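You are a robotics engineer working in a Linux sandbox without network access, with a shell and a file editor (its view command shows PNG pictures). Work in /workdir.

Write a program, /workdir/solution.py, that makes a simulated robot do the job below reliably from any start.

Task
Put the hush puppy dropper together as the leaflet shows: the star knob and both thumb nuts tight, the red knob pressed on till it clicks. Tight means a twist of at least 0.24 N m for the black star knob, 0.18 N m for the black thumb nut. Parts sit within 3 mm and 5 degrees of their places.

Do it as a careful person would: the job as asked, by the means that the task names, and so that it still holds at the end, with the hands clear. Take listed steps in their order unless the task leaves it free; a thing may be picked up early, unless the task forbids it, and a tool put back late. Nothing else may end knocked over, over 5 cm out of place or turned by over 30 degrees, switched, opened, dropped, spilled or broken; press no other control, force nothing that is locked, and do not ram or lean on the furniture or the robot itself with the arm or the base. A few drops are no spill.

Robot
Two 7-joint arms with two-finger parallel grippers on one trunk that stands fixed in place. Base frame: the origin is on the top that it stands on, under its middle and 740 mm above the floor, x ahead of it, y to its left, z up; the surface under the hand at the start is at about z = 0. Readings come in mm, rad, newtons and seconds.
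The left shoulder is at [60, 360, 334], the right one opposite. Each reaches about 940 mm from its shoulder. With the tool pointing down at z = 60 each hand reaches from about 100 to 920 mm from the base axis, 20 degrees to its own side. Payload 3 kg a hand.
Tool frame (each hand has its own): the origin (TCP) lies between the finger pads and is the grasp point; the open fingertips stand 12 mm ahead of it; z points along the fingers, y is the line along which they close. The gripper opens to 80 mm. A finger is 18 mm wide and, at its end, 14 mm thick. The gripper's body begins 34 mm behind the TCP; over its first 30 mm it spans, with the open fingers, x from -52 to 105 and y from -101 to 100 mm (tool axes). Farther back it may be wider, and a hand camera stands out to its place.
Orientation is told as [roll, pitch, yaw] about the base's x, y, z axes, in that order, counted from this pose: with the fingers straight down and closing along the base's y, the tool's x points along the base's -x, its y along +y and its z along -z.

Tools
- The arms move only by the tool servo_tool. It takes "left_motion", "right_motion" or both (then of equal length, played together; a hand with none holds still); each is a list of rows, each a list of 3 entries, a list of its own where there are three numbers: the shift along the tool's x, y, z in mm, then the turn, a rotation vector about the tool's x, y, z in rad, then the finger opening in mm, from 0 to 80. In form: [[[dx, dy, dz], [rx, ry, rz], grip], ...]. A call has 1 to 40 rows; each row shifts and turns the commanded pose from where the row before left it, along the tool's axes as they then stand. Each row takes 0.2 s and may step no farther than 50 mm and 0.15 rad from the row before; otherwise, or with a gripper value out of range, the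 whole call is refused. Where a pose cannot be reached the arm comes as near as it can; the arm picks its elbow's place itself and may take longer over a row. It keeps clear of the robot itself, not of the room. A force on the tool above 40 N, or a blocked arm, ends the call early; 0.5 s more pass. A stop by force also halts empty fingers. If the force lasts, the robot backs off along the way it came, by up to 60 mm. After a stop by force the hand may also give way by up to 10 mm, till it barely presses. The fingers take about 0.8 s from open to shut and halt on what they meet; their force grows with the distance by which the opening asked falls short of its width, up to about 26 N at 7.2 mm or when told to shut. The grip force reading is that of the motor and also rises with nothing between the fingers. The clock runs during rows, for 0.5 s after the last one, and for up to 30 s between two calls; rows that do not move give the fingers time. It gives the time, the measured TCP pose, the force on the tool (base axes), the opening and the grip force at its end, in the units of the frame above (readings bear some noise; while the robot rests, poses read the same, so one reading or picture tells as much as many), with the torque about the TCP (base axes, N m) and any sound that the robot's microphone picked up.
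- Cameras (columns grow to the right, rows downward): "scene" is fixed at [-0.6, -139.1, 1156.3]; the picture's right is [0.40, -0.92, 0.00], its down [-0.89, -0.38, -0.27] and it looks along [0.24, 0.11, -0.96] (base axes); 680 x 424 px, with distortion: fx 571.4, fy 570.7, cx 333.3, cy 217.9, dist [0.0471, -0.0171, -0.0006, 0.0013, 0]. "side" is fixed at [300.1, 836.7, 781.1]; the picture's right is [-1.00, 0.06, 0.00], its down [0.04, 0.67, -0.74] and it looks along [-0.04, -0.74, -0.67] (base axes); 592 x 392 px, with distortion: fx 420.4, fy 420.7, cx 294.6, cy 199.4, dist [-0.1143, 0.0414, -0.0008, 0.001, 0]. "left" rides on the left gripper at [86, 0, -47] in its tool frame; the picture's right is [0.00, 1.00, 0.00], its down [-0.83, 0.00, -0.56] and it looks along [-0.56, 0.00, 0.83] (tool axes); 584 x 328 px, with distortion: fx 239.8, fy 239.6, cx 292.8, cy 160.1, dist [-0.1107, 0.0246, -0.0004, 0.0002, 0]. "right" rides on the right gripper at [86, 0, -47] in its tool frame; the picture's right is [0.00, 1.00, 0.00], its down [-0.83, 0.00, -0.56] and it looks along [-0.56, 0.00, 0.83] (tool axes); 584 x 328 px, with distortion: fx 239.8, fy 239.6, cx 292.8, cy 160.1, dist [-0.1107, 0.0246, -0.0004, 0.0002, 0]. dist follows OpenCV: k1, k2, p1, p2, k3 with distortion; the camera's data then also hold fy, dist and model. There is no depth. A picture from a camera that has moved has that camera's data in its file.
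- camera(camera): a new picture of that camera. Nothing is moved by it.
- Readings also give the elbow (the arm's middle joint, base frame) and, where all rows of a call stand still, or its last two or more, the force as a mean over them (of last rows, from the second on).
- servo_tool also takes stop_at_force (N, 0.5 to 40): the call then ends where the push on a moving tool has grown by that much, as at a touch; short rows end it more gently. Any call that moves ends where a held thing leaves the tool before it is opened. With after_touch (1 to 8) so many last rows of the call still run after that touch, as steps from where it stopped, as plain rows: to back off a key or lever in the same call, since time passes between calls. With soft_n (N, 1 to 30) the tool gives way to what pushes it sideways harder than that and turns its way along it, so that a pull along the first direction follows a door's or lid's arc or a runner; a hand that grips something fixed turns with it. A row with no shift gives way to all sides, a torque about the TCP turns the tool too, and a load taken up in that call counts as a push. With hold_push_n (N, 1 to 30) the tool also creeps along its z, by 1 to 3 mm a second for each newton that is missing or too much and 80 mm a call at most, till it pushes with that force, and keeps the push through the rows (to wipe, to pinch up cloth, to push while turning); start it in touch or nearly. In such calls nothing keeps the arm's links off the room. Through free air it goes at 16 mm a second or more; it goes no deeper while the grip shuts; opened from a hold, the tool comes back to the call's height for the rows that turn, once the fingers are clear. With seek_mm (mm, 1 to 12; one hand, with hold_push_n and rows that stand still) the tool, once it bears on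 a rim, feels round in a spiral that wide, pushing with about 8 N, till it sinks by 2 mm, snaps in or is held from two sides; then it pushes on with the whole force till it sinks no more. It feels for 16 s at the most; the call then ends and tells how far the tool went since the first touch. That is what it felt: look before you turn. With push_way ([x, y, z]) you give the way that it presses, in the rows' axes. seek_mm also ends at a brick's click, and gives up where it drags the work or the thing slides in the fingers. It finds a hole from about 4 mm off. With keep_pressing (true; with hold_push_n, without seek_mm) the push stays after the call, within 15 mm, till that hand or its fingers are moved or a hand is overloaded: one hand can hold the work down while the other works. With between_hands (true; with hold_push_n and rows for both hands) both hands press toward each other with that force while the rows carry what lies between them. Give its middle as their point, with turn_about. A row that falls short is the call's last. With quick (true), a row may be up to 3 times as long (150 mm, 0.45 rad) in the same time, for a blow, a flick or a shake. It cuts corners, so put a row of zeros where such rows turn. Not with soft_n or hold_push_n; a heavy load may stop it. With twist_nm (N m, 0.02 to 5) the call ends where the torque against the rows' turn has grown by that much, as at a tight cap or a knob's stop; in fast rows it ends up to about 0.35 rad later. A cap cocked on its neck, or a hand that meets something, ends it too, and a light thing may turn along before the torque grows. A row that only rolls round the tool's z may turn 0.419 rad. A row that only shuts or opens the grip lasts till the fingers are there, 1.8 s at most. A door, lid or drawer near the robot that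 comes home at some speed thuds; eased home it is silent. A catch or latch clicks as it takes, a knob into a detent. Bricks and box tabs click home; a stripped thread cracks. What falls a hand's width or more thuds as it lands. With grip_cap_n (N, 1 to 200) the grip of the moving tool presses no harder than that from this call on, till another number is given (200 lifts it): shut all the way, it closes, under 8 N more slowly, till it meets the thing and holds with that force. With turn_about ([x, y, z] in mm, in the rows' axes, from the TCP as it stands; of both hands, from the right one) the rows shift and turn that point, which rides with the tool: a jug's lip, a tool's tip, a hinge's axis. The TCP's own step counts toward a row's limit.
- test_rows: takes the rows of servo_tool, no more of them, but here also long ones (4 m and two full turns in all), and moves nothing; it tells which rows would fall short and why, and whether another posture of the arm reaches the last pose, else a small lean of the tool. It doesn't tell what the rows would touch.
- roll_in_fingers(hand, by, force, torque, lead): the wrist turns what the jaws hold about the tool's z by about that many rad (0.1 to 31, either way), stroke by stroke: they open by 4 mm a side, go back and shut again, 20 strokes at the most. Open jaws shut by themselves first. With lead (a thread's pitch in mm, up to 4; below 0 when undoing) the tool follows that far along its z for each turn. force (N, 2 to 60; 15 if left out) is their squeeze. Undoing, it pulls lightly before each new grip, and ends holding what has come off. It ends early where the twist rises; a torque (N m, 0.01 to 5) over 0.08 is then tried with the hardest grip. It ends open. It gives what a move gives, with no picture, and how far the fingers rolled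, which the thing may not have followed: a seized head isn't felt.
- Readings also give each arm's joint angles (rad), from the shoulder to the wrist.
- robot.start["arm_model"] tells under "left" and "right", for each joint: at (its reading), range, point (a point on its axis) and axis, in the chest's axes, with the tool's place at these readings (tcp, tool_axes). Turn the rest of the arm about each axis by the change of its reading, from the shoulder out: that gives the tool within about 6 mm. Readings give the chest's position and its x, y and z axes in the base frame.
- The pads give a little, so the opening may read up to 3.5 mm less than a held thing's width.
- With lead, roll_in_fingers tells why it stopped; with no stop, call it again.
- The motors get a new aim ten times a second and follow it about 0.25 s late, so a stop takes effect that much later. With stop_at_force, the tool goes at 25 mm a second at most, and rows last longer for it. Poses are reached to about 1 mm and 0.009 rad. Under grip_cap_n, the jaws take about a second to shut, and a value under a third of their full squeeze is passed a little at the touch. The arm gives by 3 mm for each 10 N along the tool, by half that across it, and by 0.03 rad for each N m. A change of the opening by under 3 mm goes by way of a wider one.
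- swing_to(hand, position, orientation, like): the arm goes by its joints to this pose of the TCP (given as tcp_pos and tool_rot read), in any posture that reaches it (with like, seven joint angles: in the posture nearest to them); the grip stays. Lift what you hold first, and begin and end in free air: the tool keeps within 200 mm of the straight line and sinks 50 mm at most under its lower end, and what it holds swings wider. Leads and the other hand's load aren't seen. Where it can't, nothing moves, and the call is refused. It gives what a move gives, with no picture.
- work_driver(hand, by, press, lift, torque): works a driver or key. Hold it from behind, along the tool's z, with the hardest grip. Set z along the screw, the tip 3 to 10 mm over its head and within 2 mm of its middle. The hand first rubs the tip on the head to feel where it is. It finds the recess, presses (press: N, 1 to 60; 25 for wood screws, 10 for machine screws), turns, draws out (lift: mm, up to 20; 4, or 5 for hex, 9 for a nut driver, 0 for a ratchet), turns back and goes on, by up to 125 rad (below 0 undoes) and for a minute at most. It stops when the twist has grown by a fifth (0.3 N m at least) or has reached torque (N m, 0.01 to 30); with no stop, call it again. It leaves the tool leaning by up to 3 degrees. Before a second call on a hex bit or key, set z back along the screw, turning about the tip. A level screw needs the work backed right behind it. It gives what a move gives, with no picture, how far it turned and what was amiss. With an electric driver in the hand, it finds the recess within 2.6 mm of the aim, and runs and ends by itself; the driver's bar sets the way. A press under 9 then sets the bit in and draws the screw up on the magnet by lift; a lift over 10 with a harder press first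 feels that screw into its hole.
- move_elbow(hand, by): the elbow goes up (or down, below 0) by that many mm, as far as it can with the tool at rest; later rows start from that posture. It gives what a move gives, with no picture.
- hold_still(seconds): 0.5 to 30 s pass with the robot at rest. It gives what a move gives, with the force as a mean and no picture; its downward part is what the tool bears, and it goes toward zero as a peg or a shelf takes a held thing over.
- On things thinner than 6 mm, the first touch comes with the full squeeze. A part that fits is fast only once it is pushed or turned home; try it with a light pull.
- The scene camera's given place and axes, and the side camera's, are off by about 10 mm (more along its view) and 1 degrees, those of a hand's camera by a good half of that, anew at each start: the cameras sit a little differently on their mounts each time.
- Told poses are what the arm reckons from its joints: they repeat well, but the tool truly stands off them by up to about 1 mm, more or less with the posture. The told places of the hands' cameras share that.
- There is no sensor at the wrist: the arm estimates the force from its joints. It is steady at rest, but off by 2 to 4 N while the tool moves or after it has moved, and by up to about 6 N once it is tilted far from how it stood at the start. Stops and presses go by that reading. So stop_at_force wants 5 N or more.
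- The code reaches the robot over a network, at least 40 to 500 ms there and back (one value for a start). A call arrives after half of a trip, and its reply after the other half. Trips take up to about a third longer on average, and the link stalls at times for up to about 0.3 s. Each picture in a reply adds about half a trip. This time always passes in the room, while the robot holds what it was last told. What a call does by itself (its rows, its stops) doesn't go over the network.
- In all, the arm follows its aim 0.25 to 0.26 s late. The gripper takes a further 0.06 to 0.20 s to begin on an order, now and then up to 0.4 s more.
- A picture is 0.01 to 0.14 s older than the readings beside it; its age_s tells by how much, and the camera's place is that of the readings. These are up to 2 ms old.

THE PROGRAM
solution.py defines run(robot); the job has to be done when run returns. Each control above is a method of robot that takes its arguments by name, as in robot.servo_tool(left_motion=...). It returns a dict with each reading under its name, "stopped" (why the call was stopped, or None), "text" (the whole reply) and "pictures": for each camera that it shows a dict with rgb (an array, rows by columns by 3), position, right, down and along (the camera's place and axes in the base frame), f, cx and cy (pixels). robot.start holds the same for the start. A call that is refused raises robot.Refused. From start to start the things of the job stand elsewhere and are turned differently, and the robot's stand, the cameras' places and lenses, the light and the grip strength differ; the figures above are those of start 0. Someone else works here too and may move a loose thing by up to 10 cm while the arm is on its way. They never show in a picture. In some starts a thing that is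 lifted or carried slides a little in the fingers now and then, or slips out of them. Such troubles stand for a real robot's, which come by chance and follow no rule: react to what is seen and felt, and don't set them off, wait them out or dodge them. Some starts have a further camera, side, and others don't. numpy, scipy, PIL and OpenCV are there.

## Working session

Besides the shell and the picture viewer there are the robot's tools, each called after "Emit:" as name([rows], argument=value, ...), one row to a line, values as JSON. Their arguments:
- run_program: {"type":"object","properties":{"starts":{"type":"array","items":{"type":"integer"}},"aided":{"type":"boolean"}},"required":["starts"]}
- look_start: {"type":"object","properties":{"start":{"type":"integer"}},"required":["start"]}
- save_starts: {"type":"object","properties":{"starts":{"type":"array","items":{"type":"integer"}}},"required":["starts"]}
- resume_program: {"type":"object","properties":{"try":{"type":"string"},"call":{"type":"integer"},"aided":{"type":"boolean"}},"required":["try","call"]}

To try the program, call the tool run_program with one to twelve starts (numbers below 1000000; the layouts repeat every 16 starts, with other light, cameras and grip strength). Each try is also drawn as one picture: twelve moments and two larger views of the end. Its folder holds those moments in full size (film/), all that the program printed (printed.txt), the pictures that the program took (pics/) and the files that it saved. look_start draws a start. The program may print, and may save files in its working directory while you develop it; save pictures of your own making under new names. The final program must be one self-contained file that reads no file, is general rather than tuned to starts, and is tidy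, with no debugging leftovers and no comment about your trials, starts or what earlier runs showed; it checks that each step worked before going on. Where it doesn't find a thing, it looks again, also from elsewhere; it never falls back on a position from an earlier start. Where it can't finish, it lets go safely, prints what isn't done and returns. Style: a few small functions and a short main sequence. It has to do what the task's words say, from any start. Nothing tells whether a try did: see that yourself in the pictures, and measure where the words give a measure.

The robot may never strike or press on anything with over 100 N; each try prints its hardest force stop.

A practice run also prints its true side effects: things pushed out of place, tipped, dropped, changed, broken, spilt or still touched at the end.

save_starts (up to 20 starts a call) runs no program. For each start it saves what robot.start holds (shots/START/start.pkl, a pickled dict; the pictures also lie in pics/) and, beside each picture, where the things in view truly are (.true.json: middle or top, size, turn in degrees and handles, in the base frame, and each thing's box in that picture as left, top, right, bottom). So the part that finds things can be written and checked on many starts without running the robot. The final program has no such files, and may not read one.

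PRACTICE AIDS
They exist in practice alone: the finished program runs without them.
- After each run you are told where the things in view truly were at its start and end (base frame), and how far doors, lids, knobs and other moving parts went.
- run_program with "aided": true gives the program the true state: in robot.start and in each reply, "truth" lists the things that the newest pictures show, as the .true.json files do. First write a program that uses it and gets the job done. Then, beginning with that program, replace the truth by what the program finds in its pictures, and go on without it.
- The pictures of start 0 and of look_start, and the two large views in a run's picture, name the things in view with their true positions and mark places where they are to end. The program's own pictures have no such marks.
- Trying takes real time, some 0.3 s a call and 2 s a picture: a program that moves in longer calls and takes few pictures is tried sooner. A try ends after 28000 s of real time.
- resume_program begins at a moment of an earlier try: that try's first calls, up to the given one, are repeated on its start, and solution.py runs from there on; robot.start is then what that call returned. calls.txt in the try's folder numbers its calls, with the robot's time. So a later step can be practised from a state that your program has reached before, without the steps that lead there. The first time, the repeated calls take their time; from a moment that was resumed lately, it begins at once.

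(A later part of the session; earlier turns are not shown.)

```bash
cd /workdir && cat build.sh && cat src/10_head.py src/20_shapes.py
```

```text
#!/bin/bash
# ./build.sh -> final (dev lines stripped); ./build.sh dev [extra files] -> with harness
cd /workdir
if [ "$1" = dev ]; then shift; cat src/*.py "$@" dev/truth.py dev/spy.py > solution.py; else cat src/*.py | grep -v '# dev$' > solution.py; fi
python3 -c "import ast;ast.parse(open('solution.py').read())"; wc -l solution.py
"""Assembles the hush puppy dropper in the order of its leaflet.

The hand cameras are calibrated on a survey of the table. Parts are found by fitting
their shapes to the pictures, and are measured again before each grasp, in the hand
and once seated. Lengths are in mm, angles in rad, poses are 4 x 4 matrices.
"""
from collections import namedtuple
from functools import cached_property
from itertools import combinations, product

import cv2
import numpy as np
from scipy import ndimage
from scipy.optimize import least_squares
from scipy.spatial import cKDTree
from scipy.spatial.transform import Rotation
from scipy.special import expit

X, Y, Z = np.eye(3)
DOWN = np.diag([-1.0, 1.0, -1.0, 1.0])
norm = np.linalg.norm


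class Setback(Exception):
    """An action did not have the intended result."""


# ---------------------------------------------------------------- geometry

def frame(axes, origin):
    axes, origin = np.asarray(axes, float), np.asarray(origin, float)
    pose = np.zeros(np.broadcast_shapes(axes.shape[:-2], origin.shape[:-1]) + (4, 4))
    pose[..., :3, :3], pose[..., :3, 3], pose[..., 3, 3] = axes, origin, 1
    return pose


def shift(offset):
    return frame(np.eye(3), offset)


def turn(vector, about=(0, 0, 0)):
    axes = Rotation.from_rotvec(vector).as_matrix()
    return frame(axes, about - axes @ about)


def turn_vector(pose):
    return Rotation.from_matrix(pose[..., :3, :3]).as_rotvec()


def inverse(pose):
    return np.linalg.inv(pose)


def apply(pose, points):
    return np.asarray(points) @ pose[:3, :3].T + pose[:3, 3]


def unit(vectors):
    return vectors / np.maximum(norm(vectors, axis=-1, keepdims=True), 1e-9)


def angles(count):
    return np.arange(count) * 2 * np.pi / count


def lean(pose):
    """The angle between a pose's z axis and the vertical."""
    return np.arccos(np.clip(pose[..., 2, 2], -1, 1))


def between(start, end, fractions):
    """Poses on the straight way from start to end."""
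    fractions = np.asarray(fractions)[..., None]
    poses = start @ turn(fractions * turn_vector(inverse(start) @ end))
    poses[..., :3, 3] += fractions * (end[:3, 3] - start[:3, 3])
    return poses


def steps(start, end, length, angle):
    """The way from start to end, cut into steps of at most this length and angle."""
    change = inverse(start) @ end
    count = int(max(norm(change[:3, 3]) / length, norm(turn_vector(change)) / angle)) + 1
    return between(start, end, np.arange(1, count + 1) / count)


# ---------------------------------------------------------------- shapes

def circle(radius, turns=angles(36)):
    return np.column_stack([radius * np.cos(turns), radius * np.sin(turns)])


def rectangle(x0, x1, y0, y1):
    return np.array([(x0, y0), (x1, y0), (x1, y1), (x0, y1)], float)


def loft(*levels):
    """A solid through counter-clockwise outlines, given as (outline, z) from the bottom up."""
    return np.array([np.column_stack([outline, np.full(len(outline), z)]) for outline, z in levels])


def prism(outline, z0, z1):
    return loft((outline, z0), (outline, z1))


def block(x0, x1, y0, y1, z0, z1):
    return prism(rectangle(x0, x1, y0, y1), z0, z1)


def bevelled(x0, x1, y0, y1, z0, z1, bevel):
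    inner = rectangle(x0 + bevel, x1 - bevel, y0 + bevel, y1 - bevel).repeat(2, axis=0)
    out = -np.roll(circle(bevel, angles(4)).repeat(2, axis=0), -1, axis=0)
    return loft((inner + out / 100, z0), (inner + out, z0 + bevel), (inner + out, z1 - bevel), (inner + out / 100, z1))


def turned(*profile, at=(0, 0)):
    return loft(*[(circle(radius) + at, z) for radius, z in profile])


def edge_pieces(solid, outward):
    """Short pieces of a solid's edges: middle, extent and the normals of both faces."""
    around, upward = np.roll(solid, -1, 1) - solid, np.diff(solid, axis=0)
    sides = outward * unit(np.cross(around[:-1] + around[1:], upward))
    cap = np.broadcast_to(Z, sides[:1].shape)
    faces = np.concatenate([-cap, sides, cap])
    edges = np.concatenate([np.stack([solid, around, faces[:-1], faces[1:]], 2),
                            np.stack([solid[:-1], upward, np.roll(sides, 1, 1), sides], 2)])
    for start, extent, first, second in edges.reshape(-1, 4, 3):
        count = int(norm(extent) / 2.5) + 1
        for index in range(count):
            yield start + extent * (index + 0.5) / count, extent / count, first, second


class Shape:
    """A rigid shape: its edges, the 1 mm cells that it fills and points on its surface."""

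    def __init__(self, *solids, hollows=()):
        corners = np.concatenate([solid.reshape(-1, 3) for solid in solids])
        self.low = np.floor(corners.min(0)) - 1
        self.cells = np.zeros(np.ceil(corners.max(0) - self.low).astype(int) + 1, bool)
        for solid, filled in [(s, True) for s in solids] + [(h, False) for h in hollows]:
            self._fill(solid, filled)
        self.edges = self._exposed([piece for solid in solids for piece in edge_pieces(solid, 1)]
                                   + [piece for hollow in hollows for piece in edge_pieces(hollow, -1)])
        self.centre = np.argwhere(self.cells).mean(0) + self.low + 0.5
        self.radius = norm(corners - self.centre, axis=1).max()
        skin = np.argwhere(self.cells & ~ndimage.binary_erosion(self.cells))
        skin = np.random.default_rng(0).permutation(skin)
        self.skin = skin[np.sort(np.unique(skin // 4, axis=0, return_index=True)[1])] + self.low + 0.5

    def _fill(self, solid, filled):
        solid = solid - self.low
        for lower, upper in zip(solid, solid[1:]):
            for level in range(round(lower[0, 2]), round(upper[0, 2])):
                share = np.clip((level + 0.5 - lower[0, 2]) / (upper[0, 2] - lower[0, 2]), 0, 1)
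                outline = 5 * (lower + share * (upper - lower))[:, 1::-1]
                fine = np.zeros(5 * np.array(self.cells.shape[:2]), np.uint8)
                cv2.fillPoly(fine, [outline.astype(np.int32)], 1)
                self.cells[fine[2::5, 2::5] > 0, level] = filled

    def _exposed(self, pieces):
        """The edge pieces that are not buried, each with a point in the air beside it."""
        middle, extent, first, second = np.array(pieces).transpose(1, 0, 2)
        first[self.contains(middle + 1.2 * unit(first + second))] *= -1
        beside = middle + 1.2 * unit(first + second)
        return np.array([middle, extent, first, second, beside])[:, ~self.contains(beside)]

    def contains(self, points):
        index = np.moveaxis((points - self.low).astype(np.int32), -1, 0)
        return self.cells.ravel()[np.ravel_multi_index(index, self.cells.shape, mode="clip")]

    def hides(self, points, eye):
        """Which points cannot be seen from the eye; both are given in the shape's frame."""
        ways = unit(eye - points)
        nearest = ((self.centre - points) * ways).sum(1)
        near = norm(points + np.maximum(nearest, 0)[:, None] * ways - self.centre, axis=1) < self.radius
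        along = np.maximum(nearest[near] - self.radius, 0)[:, None] + np.arange(0, 2 * self.radius, 2.0)
        near[near] = self.contains(points[near, None] + along[..., None] * ways[near, None]).any(1)
        return near


def arm_outline():
    half = np.vstack([circle(26, np.linspace(-1.48, -0.39, 7)), [(49.6, -9.8), (49.6, 9.8)],
                      circle(26, np.linspace(0.39, 0.82, 3)), [(17.7, 123.6)]])
    return np.vstack([half, half[::-1] * (-1, 1)])


def star_outline(mean_radius):
    return circle(mean_radius + 1.6 * np.cos(5 * angles(60)), angles(60))


def ball_profile(radius, height):
    return [(radius * np.cos(a), height + radius * np.sin(a)) for a in np.linspace(-0.86, 1.25, 11)]


SHAPES = {
    "stand": Shape(
        bevelled(-65, 65, -60, 130, 0, 16, 1.5), bevelled(-15, 15, 90, 120, 12, 88, 1.8),
        block(-9.8, 9.8, 95.2, 114.8, 88, 103.4), turned((3.8, 103), (3.8, 116.2), (2.8, 117.2), at=(0, 105)),
        loft((rectangle(-7, 7, 89, 90), 41), (rectangle(-7, 7, 28, 90), 80), (rectangle(-7, 7, 28, 90), 88)),
        turned((34, 16), (34, 20.5)), hollows=[turned((28, 16), (31, 20.5))]),
    "cup": Shape(turned((26.5, 0), (28.5, 26)), hollows=[turned((23.7, 3), (25.4, 26))]),
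    "arm": Shape(
        prism(arm_outline(), 0, 16), *[turned((2.7, 16), (2.7, 38), (1.2, 44), at=(x, 0)) for x in (-38.8, 38.8)],
        hollows=[turned((16.6, 0), (16.6, 15), (17.6, 16)), block(-10.6, 10.6, 94.4, 115.6, 0, 16)]),
    "star knob": Shape(
        turned((13, 0), (13, 15)),
        loft((star_outline(16.4), 15), (star_outline(16.4), 26), (star_outline(15), 28)),
        hollows=[turned((4.3, 0), (4.3, 15))]),
    "nozzle": Shape(
        turned((12.7, 0), (15.9, 10), (15.9, 34), (23, 34), (23, 42), (15, 42), (15, 53), (13.4, 56)),
        hollows=[turned((9, 0), (10.2, 56))]),
    "ring": Shape(turned((23.5, 0), (23.5, 5)), hollows=[turned((15.5, 0), (15.5, 5))]),
    "hopper": Shape(
        turned((24, 0), (24, 6), (19.5, 6), (19.5, 14), (52, 50), (52, 80)),
        block(51, 82, -13, 13, 68, 80), block(-82, -51, -13, 13, 68, 80), block(-38, 38, -7, 7, 0, 6),
        *[turned((3, 80), (3, 103), at=(x, 0)) for x in (-70, 70)],
        *[turned((8, 0), (8, 6), at=(x, 0)) for x in (-38.8, 38.8)],
        hollows=[turned((15.6, 0), (15.6, 15), (49, 51), (49, 80))]),
    "plunger": Shape(turned((6, 0), (9, 6), (9, 18), (14, 19), (14, 26), (7, 34), (6, 34), (6, 55), (10.5, 55),
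                            (10.5, 59), (6, 59), (6, 116), (3.5, 116), (3.5, 125), (2, 128))),
    "spring": Shape(turned((9.7, 0), (9.7, 32.5)), hollows=[turned((7.2, 0), (7.2, 32.5))]),
    "bridge": Shape(block(-82, 82, -12, 12, 0, 10),
                    hollows=[turned((r, 0), (r, 10), at=(x, 0)) for x, r in ((-70, 3.6), (0, 6.7), (70, 3.6))]),
    "thumb nut": Shape(turned((8.7, 0), (8.7, 4), (13.6, 4), (13.8, 9), (13.3, 14)), hollows=[turned((3.3, 0), (3.3, 14))]),
    "red knob": Shape(turned((10.4, 0), *ball_profile(16, 22.4)), hollows=[turned((3.7, 0), (3.7, 13))]),
    "pegs": Shape(
        turned((14, 0), (14, 13)), turned((7, 0), (7, 20), at=(0, 80)), turned((6, 0), (6, 12), at=(90, 0)),
        turned((14, 0), (14, 18), at=(85, 80)), *[block(-68, -32, y - 4, y + 4, 0, 8) for y in (-43, 33)]),
    "pads": Shape(block(-7.9, 8.7, 39.7, 49.3, -5, 9.9), block(-7.9, 8.7, -49.3, -39.7, -5, 9.9)),
    "finger": Shape(loft((rectangle(-13, 13, 10, 29), -40), (rectangle(-13, 13, 10, 29), -24),
                         (rectangle(-10.5, 10.5, -2, 19), -9), (rectangle(-10, 10, -2, 16), 13))),
}
REVERSIBLE = ("ring", "spring", "bridge")
```

```bash
cd /workdir && cat src/30_views.py src/40_find.py
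```

```text
class Part:
    """A thing of a known kind at a pose."""

    def __init__(self, kind, pose):
        self.kind, self.shape, self.pose = kind, SHAPES[kind], pose

    @property
    def centre(self):
        return apply(self.pose, self.shape.centre)

    @property
    def skin(self):
        return apply(self.pose, self.shape.skin)

    def moved(self, change):
        return Part(self.kind, change @ self.pose)

    def hides(self, points, eye):
        back = inverse(self.pose)
        return self.shape.hides(apply(back, points + 3 * unit(eye - points)), apply(back, eye))


# ---------------------------------------------------------------- pictures

MOUNT = frame([[0, -0.8273, -0.5618], [1, 0, 0], [0, -0.5618, 0.8273]], [86, 0, -47])


def sample(image, pixels):
    """An image's values at (..., 2) pixel positions; zero outside of it."""
    count = pixels.size // 2
    where = np.zeros((count // 64 + 1, 64, 2), np.float32)
    where.reshape(-1, 2)[:count] = pixels.reshape(-1, 2)
    values = cv2.remap(image, where, None, cv2.INTER_LINEAR).reshape(where.size // 2, -1)
    return values[:count].reshape(pixels.shape[:-1] + image.shape[2:])


class View:
    """A hand camera's picture, with the tool pose and finger opening at which it was taken."""

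    def __init__(self, picture, tool, opening, mount):
        self.picture, self.tool, self.opening = picture, tool, opening
        self.rgb = np.asarray(picture["rgb"], np.uint8)
        self.pose = tool @ mount
        self.eye = self.pose[:3, 3]
        self.focal = np.array([picture["f"], picture.get("fy", picture["f"])])
        self.middle = np.array([picture["cx"], picture["cy"]])
        self.distortion = picture.get("dist", [0] * 5)

    def _distort(self, plane):
        k1, k2, p1, p2, k3 = self.distortion
        x, y = plane[..., 0], plane[..., 1]
        square = np.minimum(x * x + y * y, 4)
        scale = 1 + square * (k1 + square * (k2 + square * k3)) + 2 * (p1 * y + p2 * x)
        return np.stack([x * scale + p2 * square, y * scale + p1 * square], -1)

    def project(self, points):
        local = (points - self.eye) @ self.pose[:3, :3]
        plane = np.clip(local[..., :2] / np.maximum(local[..., 2:], 1e-3), -9, 9)
        return self._distort(plane) * self.focal + self.middle

    def rays(self, pixels):
        """The pixels' directions in the camera's axes."""
        plane = wanted = (pixels - self.middle) / self.focal
        for _ in range(12):
            plane = plane + wanted - self._distort(plane)
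        return np.column_stack([plane, np.ones(len(plane))])

    def cover(self, *clouds):
        """A mask of the convex outlines of point clouds."""
        mask = np.zeros(self.rgb.shape[:2], np.uint8)
        for cloud in clouds:
            cv2.fillConvexPoly(mask, cv2.convexHull(self.project(cloud).round().astype(np.int32)), 1)
        return mask

    @cached_property
    def clear(self):
        """1 where the picture is not taken up by the hand's own fingers."""
        finger, sides = SHAPES["finger"].skin, () if self.opening is None else (1, -1)
        slices = [(finger[abs(finger[:, 2] - z) < 9] + self.opening / 2 * Y) * (1, side, 1)
                  for z in range(-35, 15, 8) for side in sides]
        return np.pad(1 - self.cover(*[apply(self.tool, cloud) for cloud in slices])[3:-3, 3:-3], 3)

    @cached_property
    def slopes(self):
        """The colour gradients along columns and rows, relative to the local brightness."""
        smooth = cv2.GaussianBlur(self.rgb.astype(np.float32), (0, 0), 0.7)
        level = cv2.GaussianBlur(smooth.mean(2), (0, 0), 4)[..., None] + 30
        return [cv2.Scharr(smooth, -1, *order, scale=1 / 32) / level for order in ((1, 0), (0, 1))]

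    @cached_property
    def colours(self):
        """How far each pixel (0 to 255) has each colour, judged against the wood of the table."""
        r, g, b = np.log(cv2.GaussianBlur(self.rgb.astype(np.float32), (0, 0), 0.8) + 12).transpose(2, 0, 1)
        wooden = (abs(r - b - 0.45) < 0.2) & (r - g < 0.35) & (r > np.percentile(r, 30))
        warmth, level = np.median(np.append((r - b)[wooden], 0.4)), np.percentile(r, 70)
        red, teal, yellow = expit((r - g - 0.47) / 0.04), expit((g - r - 0.14) / 0.03), expit((g - b - 0.5) / 0.05)
        warm, dark = expit((r - b - 0.65 * warmth) / 0.025), expit((level - g - 0.62) / 0.1)
        plain = (1 - red) * (1 - teal)
        ground = plain * warm * expit((g - level + 1) / 0.1)
        shares = {"red": red, "teal": teal, "yellow": plain * yellow, "ground": ground,
                  "steel": (plain - ground) * expit((r - b + 0.15) / 0.025),
                  "white": plain * (1 - warm) * (1 - dark), "black": plain * dark * (1 - yellow)}
        return {name: (255 * share).astype(np.uint8) for name, share in shares.items()}

    @cached_property
    def edge_maps(self):
        """Nearness (0 to 255) to an edge, for eight directions, stacked one above the other."""
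        maps, (du, dv) = [], self.slopes
        for nu, nv in circle(1, angles(16)[:8]).astype(np.float32):
            strength = np.maximum(norm(du * nu + dv * nv, axis=-1) - norm(du * nv - dv * nu, axis=-1), 0)
            distinct = (255 * strength ** 2 / (strength ** 2 + 0.07 ** 2)).astype(np.uint8)
            maps.append(cv2.GaussianBlur(cv2.dilate(distinct, np.ones((3, 3))), (0, 0), 1.2) * self.clear)
        return np.vstack(maps)

    def sees(self, points):
        return sample(self.clear, self.project(points)) > 0

    def contrast(self, pixels, normals):
        """The strength of edges that run across the normals at these pixels."""
        du, dv = (sample(slope, pixels) for slope in self.slopes)
        nu, nv = normals[..., :1], normals[..., 1:]
        return np.maximum(norm(du * nu + dv * nv, axis=-1) - norm(du * nv - dv * nu, axis=-1), 0)

    def outline(self, part, others=(), most=500):
        """A part's visible edges: points, pixels, normals in the picture and weights."""
        middle, extent, first, second, beside = part.shape.edges
        eye = apply(inverse(part.pose), self.eye)
        facing = [((eye - middle) * face).sum(1) > 0 for face in (first, second)]
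        rim = facing[0] != facing[1]
        keep = np.flatnonzero(rim | facing[0] & ((first * second).sum(1) < 0.8))
        keep = keep[::len(keep) // most + 1]
        keep = keep[~part.shape.hides(beside[keep], eye)]
        for other in others:
            if other is not part:
                keep = keep[~other.hides(apply(part.pose, middle[keep]), self.eye)]
        keep = keep[self.sees(apply(part.pose, middle[keep]))]
        points = apply(part.pose, middle[keep])
        pixels = self.project(points)
        along = 10 * (self.project(apply(part.pose, middle[keep] + extent[keep] / 10)) - pixels)
        weights = np.minimum(norm(along, axis=1), 4) * np.where(rim[keep], 1, 0.5)
        return points, pixels, unit(along)[:, ::-1] * (1, -1), weights

    def nearest_edges(self, pixels, normals, reach):
        """How far along the normals the picture's edges lie, and how distinct they are (0 to 1)."""
        offsets = np.arange(-reach - 0.5, reach + 0.6, 0.5)
        profile = self.contrast(pixels[:, None] + offsets[:, None] * normals[:, None], normals[:, None])
        before, here, after = profile[:, :-2], profile[:, 1:-1], profile[:, 2:]
        places = offsets[1:-1] + 0.25 * (after - before) / np.maximum(2 * here - before - after, 1e-6)
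        distinct = here ** 2 / (here ** 2 + 0.05 ** 2) * (here >= before) * (here > after)
        best = np.arange(len(pixels)), (distinct * here ** 0.3 / (1 + (2 * places / reach) ** 2)).argmax(1)
        return np.clip(places[best], -reach, reach), distinct[best]


# ---------------------------------------------------------------- measuring

def edge_equations(parts, views, others, pivot, reach):
    """For each visible edge piece: its pixel motion per shift and turn, its miss, distinctness and weight."""
    rows = [np.zeros((0, 9))]
    for view, part in product(views, parts):
        points, pixels, normals, weights = view.outline(part, [*parts, *others])
        if len(points):
            motion = ((view.project(points[:, None] + 0.1 * np.eye(3)) - pixels[:, None]) * normals[:, None]).sum(2) * 10
            rows.append(np.column_stack([motion, np.cross(points - pivot, motion),
                                         *view.nearest_edges(pixels, normals, reach), weights]))
    rows = np.concatenate(rows)
    return rows[:, :6], *rows[:, 6:].T


def fit(parts, views, slack, others=(), reaches=(6, 4, 3, 2, 2)):
    """The rigid motion that lays the parts' edges on those in the pictures.

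    slack gives the expected size of the shifts along, and the turns about, the base axes.
    """
    pivot, total, change = parts[-1].centre, np.zeros(6), np.eye(4)
    stiffness = np.diag(20 / np.square(slack))
    for reach in reaches:
        motion, miss, distinct, weight = edge_equations(
            [part.moved(change) for part in parts], views, others, pivot + total[:3], reach)
        step = np.zeros(6)
        for scale in (0.6, 0.4, 0.3, 0.25, 0.25):
            trusted = motion.T * distinct * weight / (1 + ((miss - motion @ step) / (scale * reach)) ** 2)
            step = np.linalg.solve(trusted @ motion + stiffness, trusted @ miss - stiffness @ total)
        change = shift(step[:3]) @ turn(step[3:], pivot + total[:3]) @ change
        total += step
    return change


def support(parts, views, others=()):
    """The share of the parts' visible edges that the pictures confirm."""
    _, miss, distinct, weight = edge_equations(parts, views, others, 0, 2)
    return (weight * distinct / (1 + (miss / 1.2) ** 4)).sum() / (weight.sum() + 10)


def matched_rays(views):
    """Features that two views share: the views' indices and the rays in both."""
    sift, found = cv2.SIFT_create(contrastThreshold=0.015, enable_precise_upscale=True), []
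    for view in views:
        spots, traits = sift.detectAndCompute(view.rgb, cv2.erode(view.clear, np.ones((25, 25))))
        found.append((view.rays(np.reshape([spot.pt for spot in spots], (-1, 2))), traits))
    matches = [(i, j, found[i][0][best.queryIdx], found[j][0][best.trainIdx])
               for i, j in combinations(range(len(views)), 2) if min(len(found[i][0]), len(found[j][0])) > 1
               for best, runner_up in cv2.BFMatcher().knnMatch(found[i][1], found[j][1], k=2)
               if best.distance < 0.8 * runner_up.distance]
    return [np.array(column) for column in zip(*matches)]


def landmarks(views):
    """Points on patterned surfaces, where matched rays meet in clusters."""
    first, second, *rays = matched_rays(views)
    poses = np.array([view.pose for view in views])
    a, b = (unit(np.einsum("nij,nj->ni", poses[index, :3, :3], ray)) for index, ray in zip((first, second), rays))
    base, normal = poses[second, :3, 3] - poses[first, :3, 3], np.cross(a, b)
    points = poses[first, :3, 3] + a * ((np.cross(base, b) * normal).sum(1) / ((normal ** 2).sum(1) + 1e-9))[:, None]
    points = points[(abs((base * unit(normal)).sum(1)) < 2) & (norm(normal, axis=1) > 0.15)]
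    return points[cKDTree(points).query(points, 4)[0][:, -1] < 15]


def calibrate(views):
    """The camera's pose on the hand for which matched rays meet and the open pads are in their places."""
    first, second, first_rays, second_rays = matched_rays(views)
    tools = np.array([view.tool for view in views])

    def misses(mount, keep=slice(None)):
        one, two = tools[first[keep]] @ mount, tools[second[keep]] @ mount
        a = np.einsum("nij,nj->ni", one[:, :3, :3], first_rays[keep])
        b = np.einsum("nij,nj->ni", two[:, :3, :3], second_rays[keep])
        planes = np.cross(one[:, :3, 3] - two[:, :3, 3], [a, b])
        return views[0].focal[0] * (planes[0] * b).sum(1) / np.sqrt((planes ** 2).sum((0, 2)) + 1)

    def improved(mount, gate, may_shift):
        def changed(change):
            return shift(may_shift * change[:3]) @ turn(change[3:] / 1000) @ mount

        keep = abs(misses(mount)) < gate
        return changed(least_squares(lambda change: misses(changed(change), keep), np.zeros(6),
                                     loss="cauchy", f_scale=gate / 4).x)

    mount = MOUNT
    for gate in (15, 4, 1.5):
        mount = improved(mount, gate, True)
    in_hand = [View(view.picture, np.eye(4), None, mount) for view in views]
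    offset = fit([Part("pads", np.eye(4))], in_hand, (9, 9, 9, 1e-4, 1e-4, 1e-4), reaches=(12, 8, 5, 3, 2))
    print("pads", offset[:3, 3], len(first))  # dev
    return improved(improved(inverse(offset) @ mount, 4, False), 1.5, False)


# ---------------------------------------------------------------- finding

CELL = 5
TABLE = np.stack(np.meshgrid(np.arange(20, 700, CELL), np.arange(-640, 760, CELL), 0.0, indexing="ij"), -1)[:, :, 0]
FREE = (15, 15, 15, 0.5, 0.5, 0.5)
LEVEL = (15, 15, 15, 1e-4, 1e-4, 0.5)


def attitudes(leans, headings, spins=1):
    """Orientations: spun about the own axis, leant over by these degrees, and headed all round."""
    return [turn(Z * heading) @ turn(X * np.radians(degrees)) @ turn(Z * spin / 2)
            for degrees, heading, spin in product(leans, angles(headings), angles(spins))]


TUMBLED = attitudes([0, 180], 1) + attitudes([30, 150], 8) + attitudes([60, 90, 120], 14)

# A kind's colour, the height and size of its patch from above, the likeness of a sure match, its ways of resting.
Look = namedtuple("Look", "colour height size sure rests")
LOOKS = {
    "stand": Look("teal", 15, 45, 0.55, attitudes([0], 60)),
    "bridge": Look("teal", 18, 12, 0.7, attitudes([0], 72)[:36] + attitudes([90], 72)[:36]),
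    "arm": Look("white", 20, 18, 0.6, attitudes([0, 168], 60)),
    "hopper": Look("steel", 70, 28, 0.5, attitudes([0], 48)[:24] + attitudes([62], 36) + attitudes([180], 48)[:24]),
    "ring": Look("red", 14, 15, 0.62, attitudes([0], 1) + attitudes([30], 8)),
    "plunger": Look("red", 26, 9, 0.5, attitudes([0], 1) + attitudes([75, 93], 48)),
    "red knob": Look("red", 24, 10, 0.72, TUMBLED),
    "cup": Look("white", 22, 18, 0.72, TUMBLED),
    "nozzle": Look("white", 34, 14, 0.6, TUMBLED),
    "thumb nut": Look("black", 13, 8, 0.76, TUMBLED),
    "star knob": Look("black", 22, 11, 0.66, TUMBLED),
    "spring": Look("steel", 20, 6, 0.6, attitudes([0], 1) + attitudes([60], 14) + attitudes([90], 24)[:12]),
}


def top_view(views, colour, height, hidden_by=()):
    """The mean share of a colour over the table at this height."""
    total, count = np.zeros((2,) + TABLE.shape[:2])
    for view in views:
        pixels, shown = view.project(TABLE + height * Z), view.clear * (1 - view.cover(*hidden_by))
        total += sample(view.colours[colour] * shown, pixels) / 255
        count += sample(shown, pixels)
    return total / (count + 0.3)


def likely_spots(kind, views, known, count=8):
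    """Places where a patch of the kind's colour and size lies amid bare table."""
    colour, height, size = LOOKS[kind][:3]
    share, bare = top_view(views, colour, height), top_view(views, "ground", 4) > 0.6
    xx, xy, yy = (ndimage.gaussian_filter(share, size / CELL, order, mode="nearest") for order in ((2, 0), 1, (0, 2)))
    patches = -(xx + yy + np.hypot(xx - yy, 2 * xy)) * (size / CELL) ** 2
    patches *= ndimage.gaussian_filter(1.0 * bare, (20 + size) / CELL, mode="constant")
    peaks = (patches == ndimage.maximum_filter(patches, 5)) & (patches > 0.001)
    spots = TABLE[peaks][np.argsort(-patches[peaks])] + height * Z
    for part in known:
        spots = spots[cKDTree(part.skin[:, :2]).query(spots[:, :2])[0] > 6]
    return spots[:count]


def rough_match(part, views):
    """The part shifted to where its edges and colour match the pictures best, with a score."""
    probes, best = [], np.zeros(3)
    for view in views:
        _, pixels, normals, weights = view.outline(part, most=100)
        if len(pixels):
            pick = np.searchsorted(weights.cumsum(), np.linspace(0.01, 0.99, 50) * weights.sum())
            layer = np.round(np.arctan2(normals[pick, 1], normals[pick, 0]) * 8 / np.pi) % 8
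            probes.append((view, pixels[pick] + np.outer(layer, (0, len(view.rgb))),
                           view.project(apply(part.pose, part.shape.skin[:25]))))
    for span, heights in ((np.linspace(-0.9, 0.9, 9 + 2 * int(part.shape.radius / 14)) * part.shape.radius, [8]),
                          (np.linspace(-5, 5, 5), [-8, 0, 8])):
        shifts = best + np.stack(np.meshgrid(span, span, heights), -1).reshape(-1, 3)
        scores = np.zeros(len(shifts))
        for view, edges, inside in probes:
            slide = view.project(part.centre + shifts) - view.project(part.centre)
            scores += sample(view.edge_maps, edges[:, None] + slide).mean(0)
            scores += sample(view.colours[LOOKS[part.kind].colour], inside[:, None] + slide).mean(0) / 2
        best = shifts[scores.argmax()]
    return scores.max(), part.moved(shift(best))


def likeness(part, views, others=()):
    """How well the pictures show this part at this pose, by edges and colour (0 to 1)."""
    points, shares = part.skin[:150], [np.zeros(10)]
    if part.kind == "plunger":
        points = apply(part.pose, part.shape.skin[abs(part.shape.skin[:, 2] - 26) < 7])
    for view in views:
        shown = view.sees(points)
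        for other in others:
            if other is not part:
                shown &= ~other.hides(points, view.eye)
        shares.append(sample(view.colours[LOOKS[part.kind].colour], view.project(points))[shown] / 255)
    return support([part], views, others) * min(0.3 + 1.4 * np.concatenate(shares).mean(), 1)


def settle(part, views, others=(), reaches=(6, 4, 3, 2, 2)):
    """The part fitted to the pictures; exactly upright unless they clearly show a lean."""
    part = part.moved(fit([part], views, FREE, others, reaches))
    if part.kind in REVERSIBLE and lean(part.pose) > np.pi / 2:
        part = Part(part.kind, part.pose @ turn(np.pi * X, part.shape.centre))
    if lean(part.pose) > 0.3:
        return part
    level = part.moved(turn(unit(np.cross(part.pose[:3, 2], Z)) * lean(part.pose), part.centre))
    level = level.moved(fit([level], views, LEVEL, others, (3, 2)))
    return level if support([level], views, others) > support([part], views, others) - 0.06 else part


def overlap(part, others):
    return any(other.shape.contains(apply(inverse(other.pose), part.skin)).mean() > 0.15
               or part.shape.contains(apply(inverse(part.pose), other.skin)).mean() > 0.15 for other in others)


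def match(kind, spot, rests, views, known):
    """Poses near a spot that a part of this kind could have, each with its likeness."""
    views = sorted((view for view in views if view.sees(spot[None])[0]), key=lambda view: norm(view.eye - spot))[:6]
    others = [part for part in known if norm(part.centre - spot) < part.shape.radius + SHAPES[kind].radius + 20]
    guesses = []
    for part in [Part(kind, rest) for rest in rests if len(views) > 1]:
        patch = apply(part.pose, 26 * Z) if kind == "plunger" else part.centre
        guesses.append(rough_match(part.moved(shift([*(spot - patch)[:2], -part.skin[:, 2].min()])), views[:4]))
    fits = [settle(part, views, others) for _, part in sorted(guesses, key=lambda guess: -guess[0])[:1 + len(rests) // 25]]
    return [(likeness(part, views, others) + 0.03 * (lean(part.pose) < 0.01), part) for part in fits
            if -5 < part.skin[:, 2].min() < 25 and not overlap(part, others)]


def find(kind, views, known):
    """What may be a part of this kind, besides the known ones: likeness and part, the best first."""
    spots, matches = likely_spots(kind, views, known), []
    for upright, spot in product((True, False), spots):
        matches += match(kind, spot, [rest for rest in LOOKS[kind].rests if (lean(rest) < 0.01) == upright], views, known)
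        if any(score > LOOKS[kind].sure for score, _ in matches):
            break
    return sorted(matches, key=lambda found: -found[0])
```

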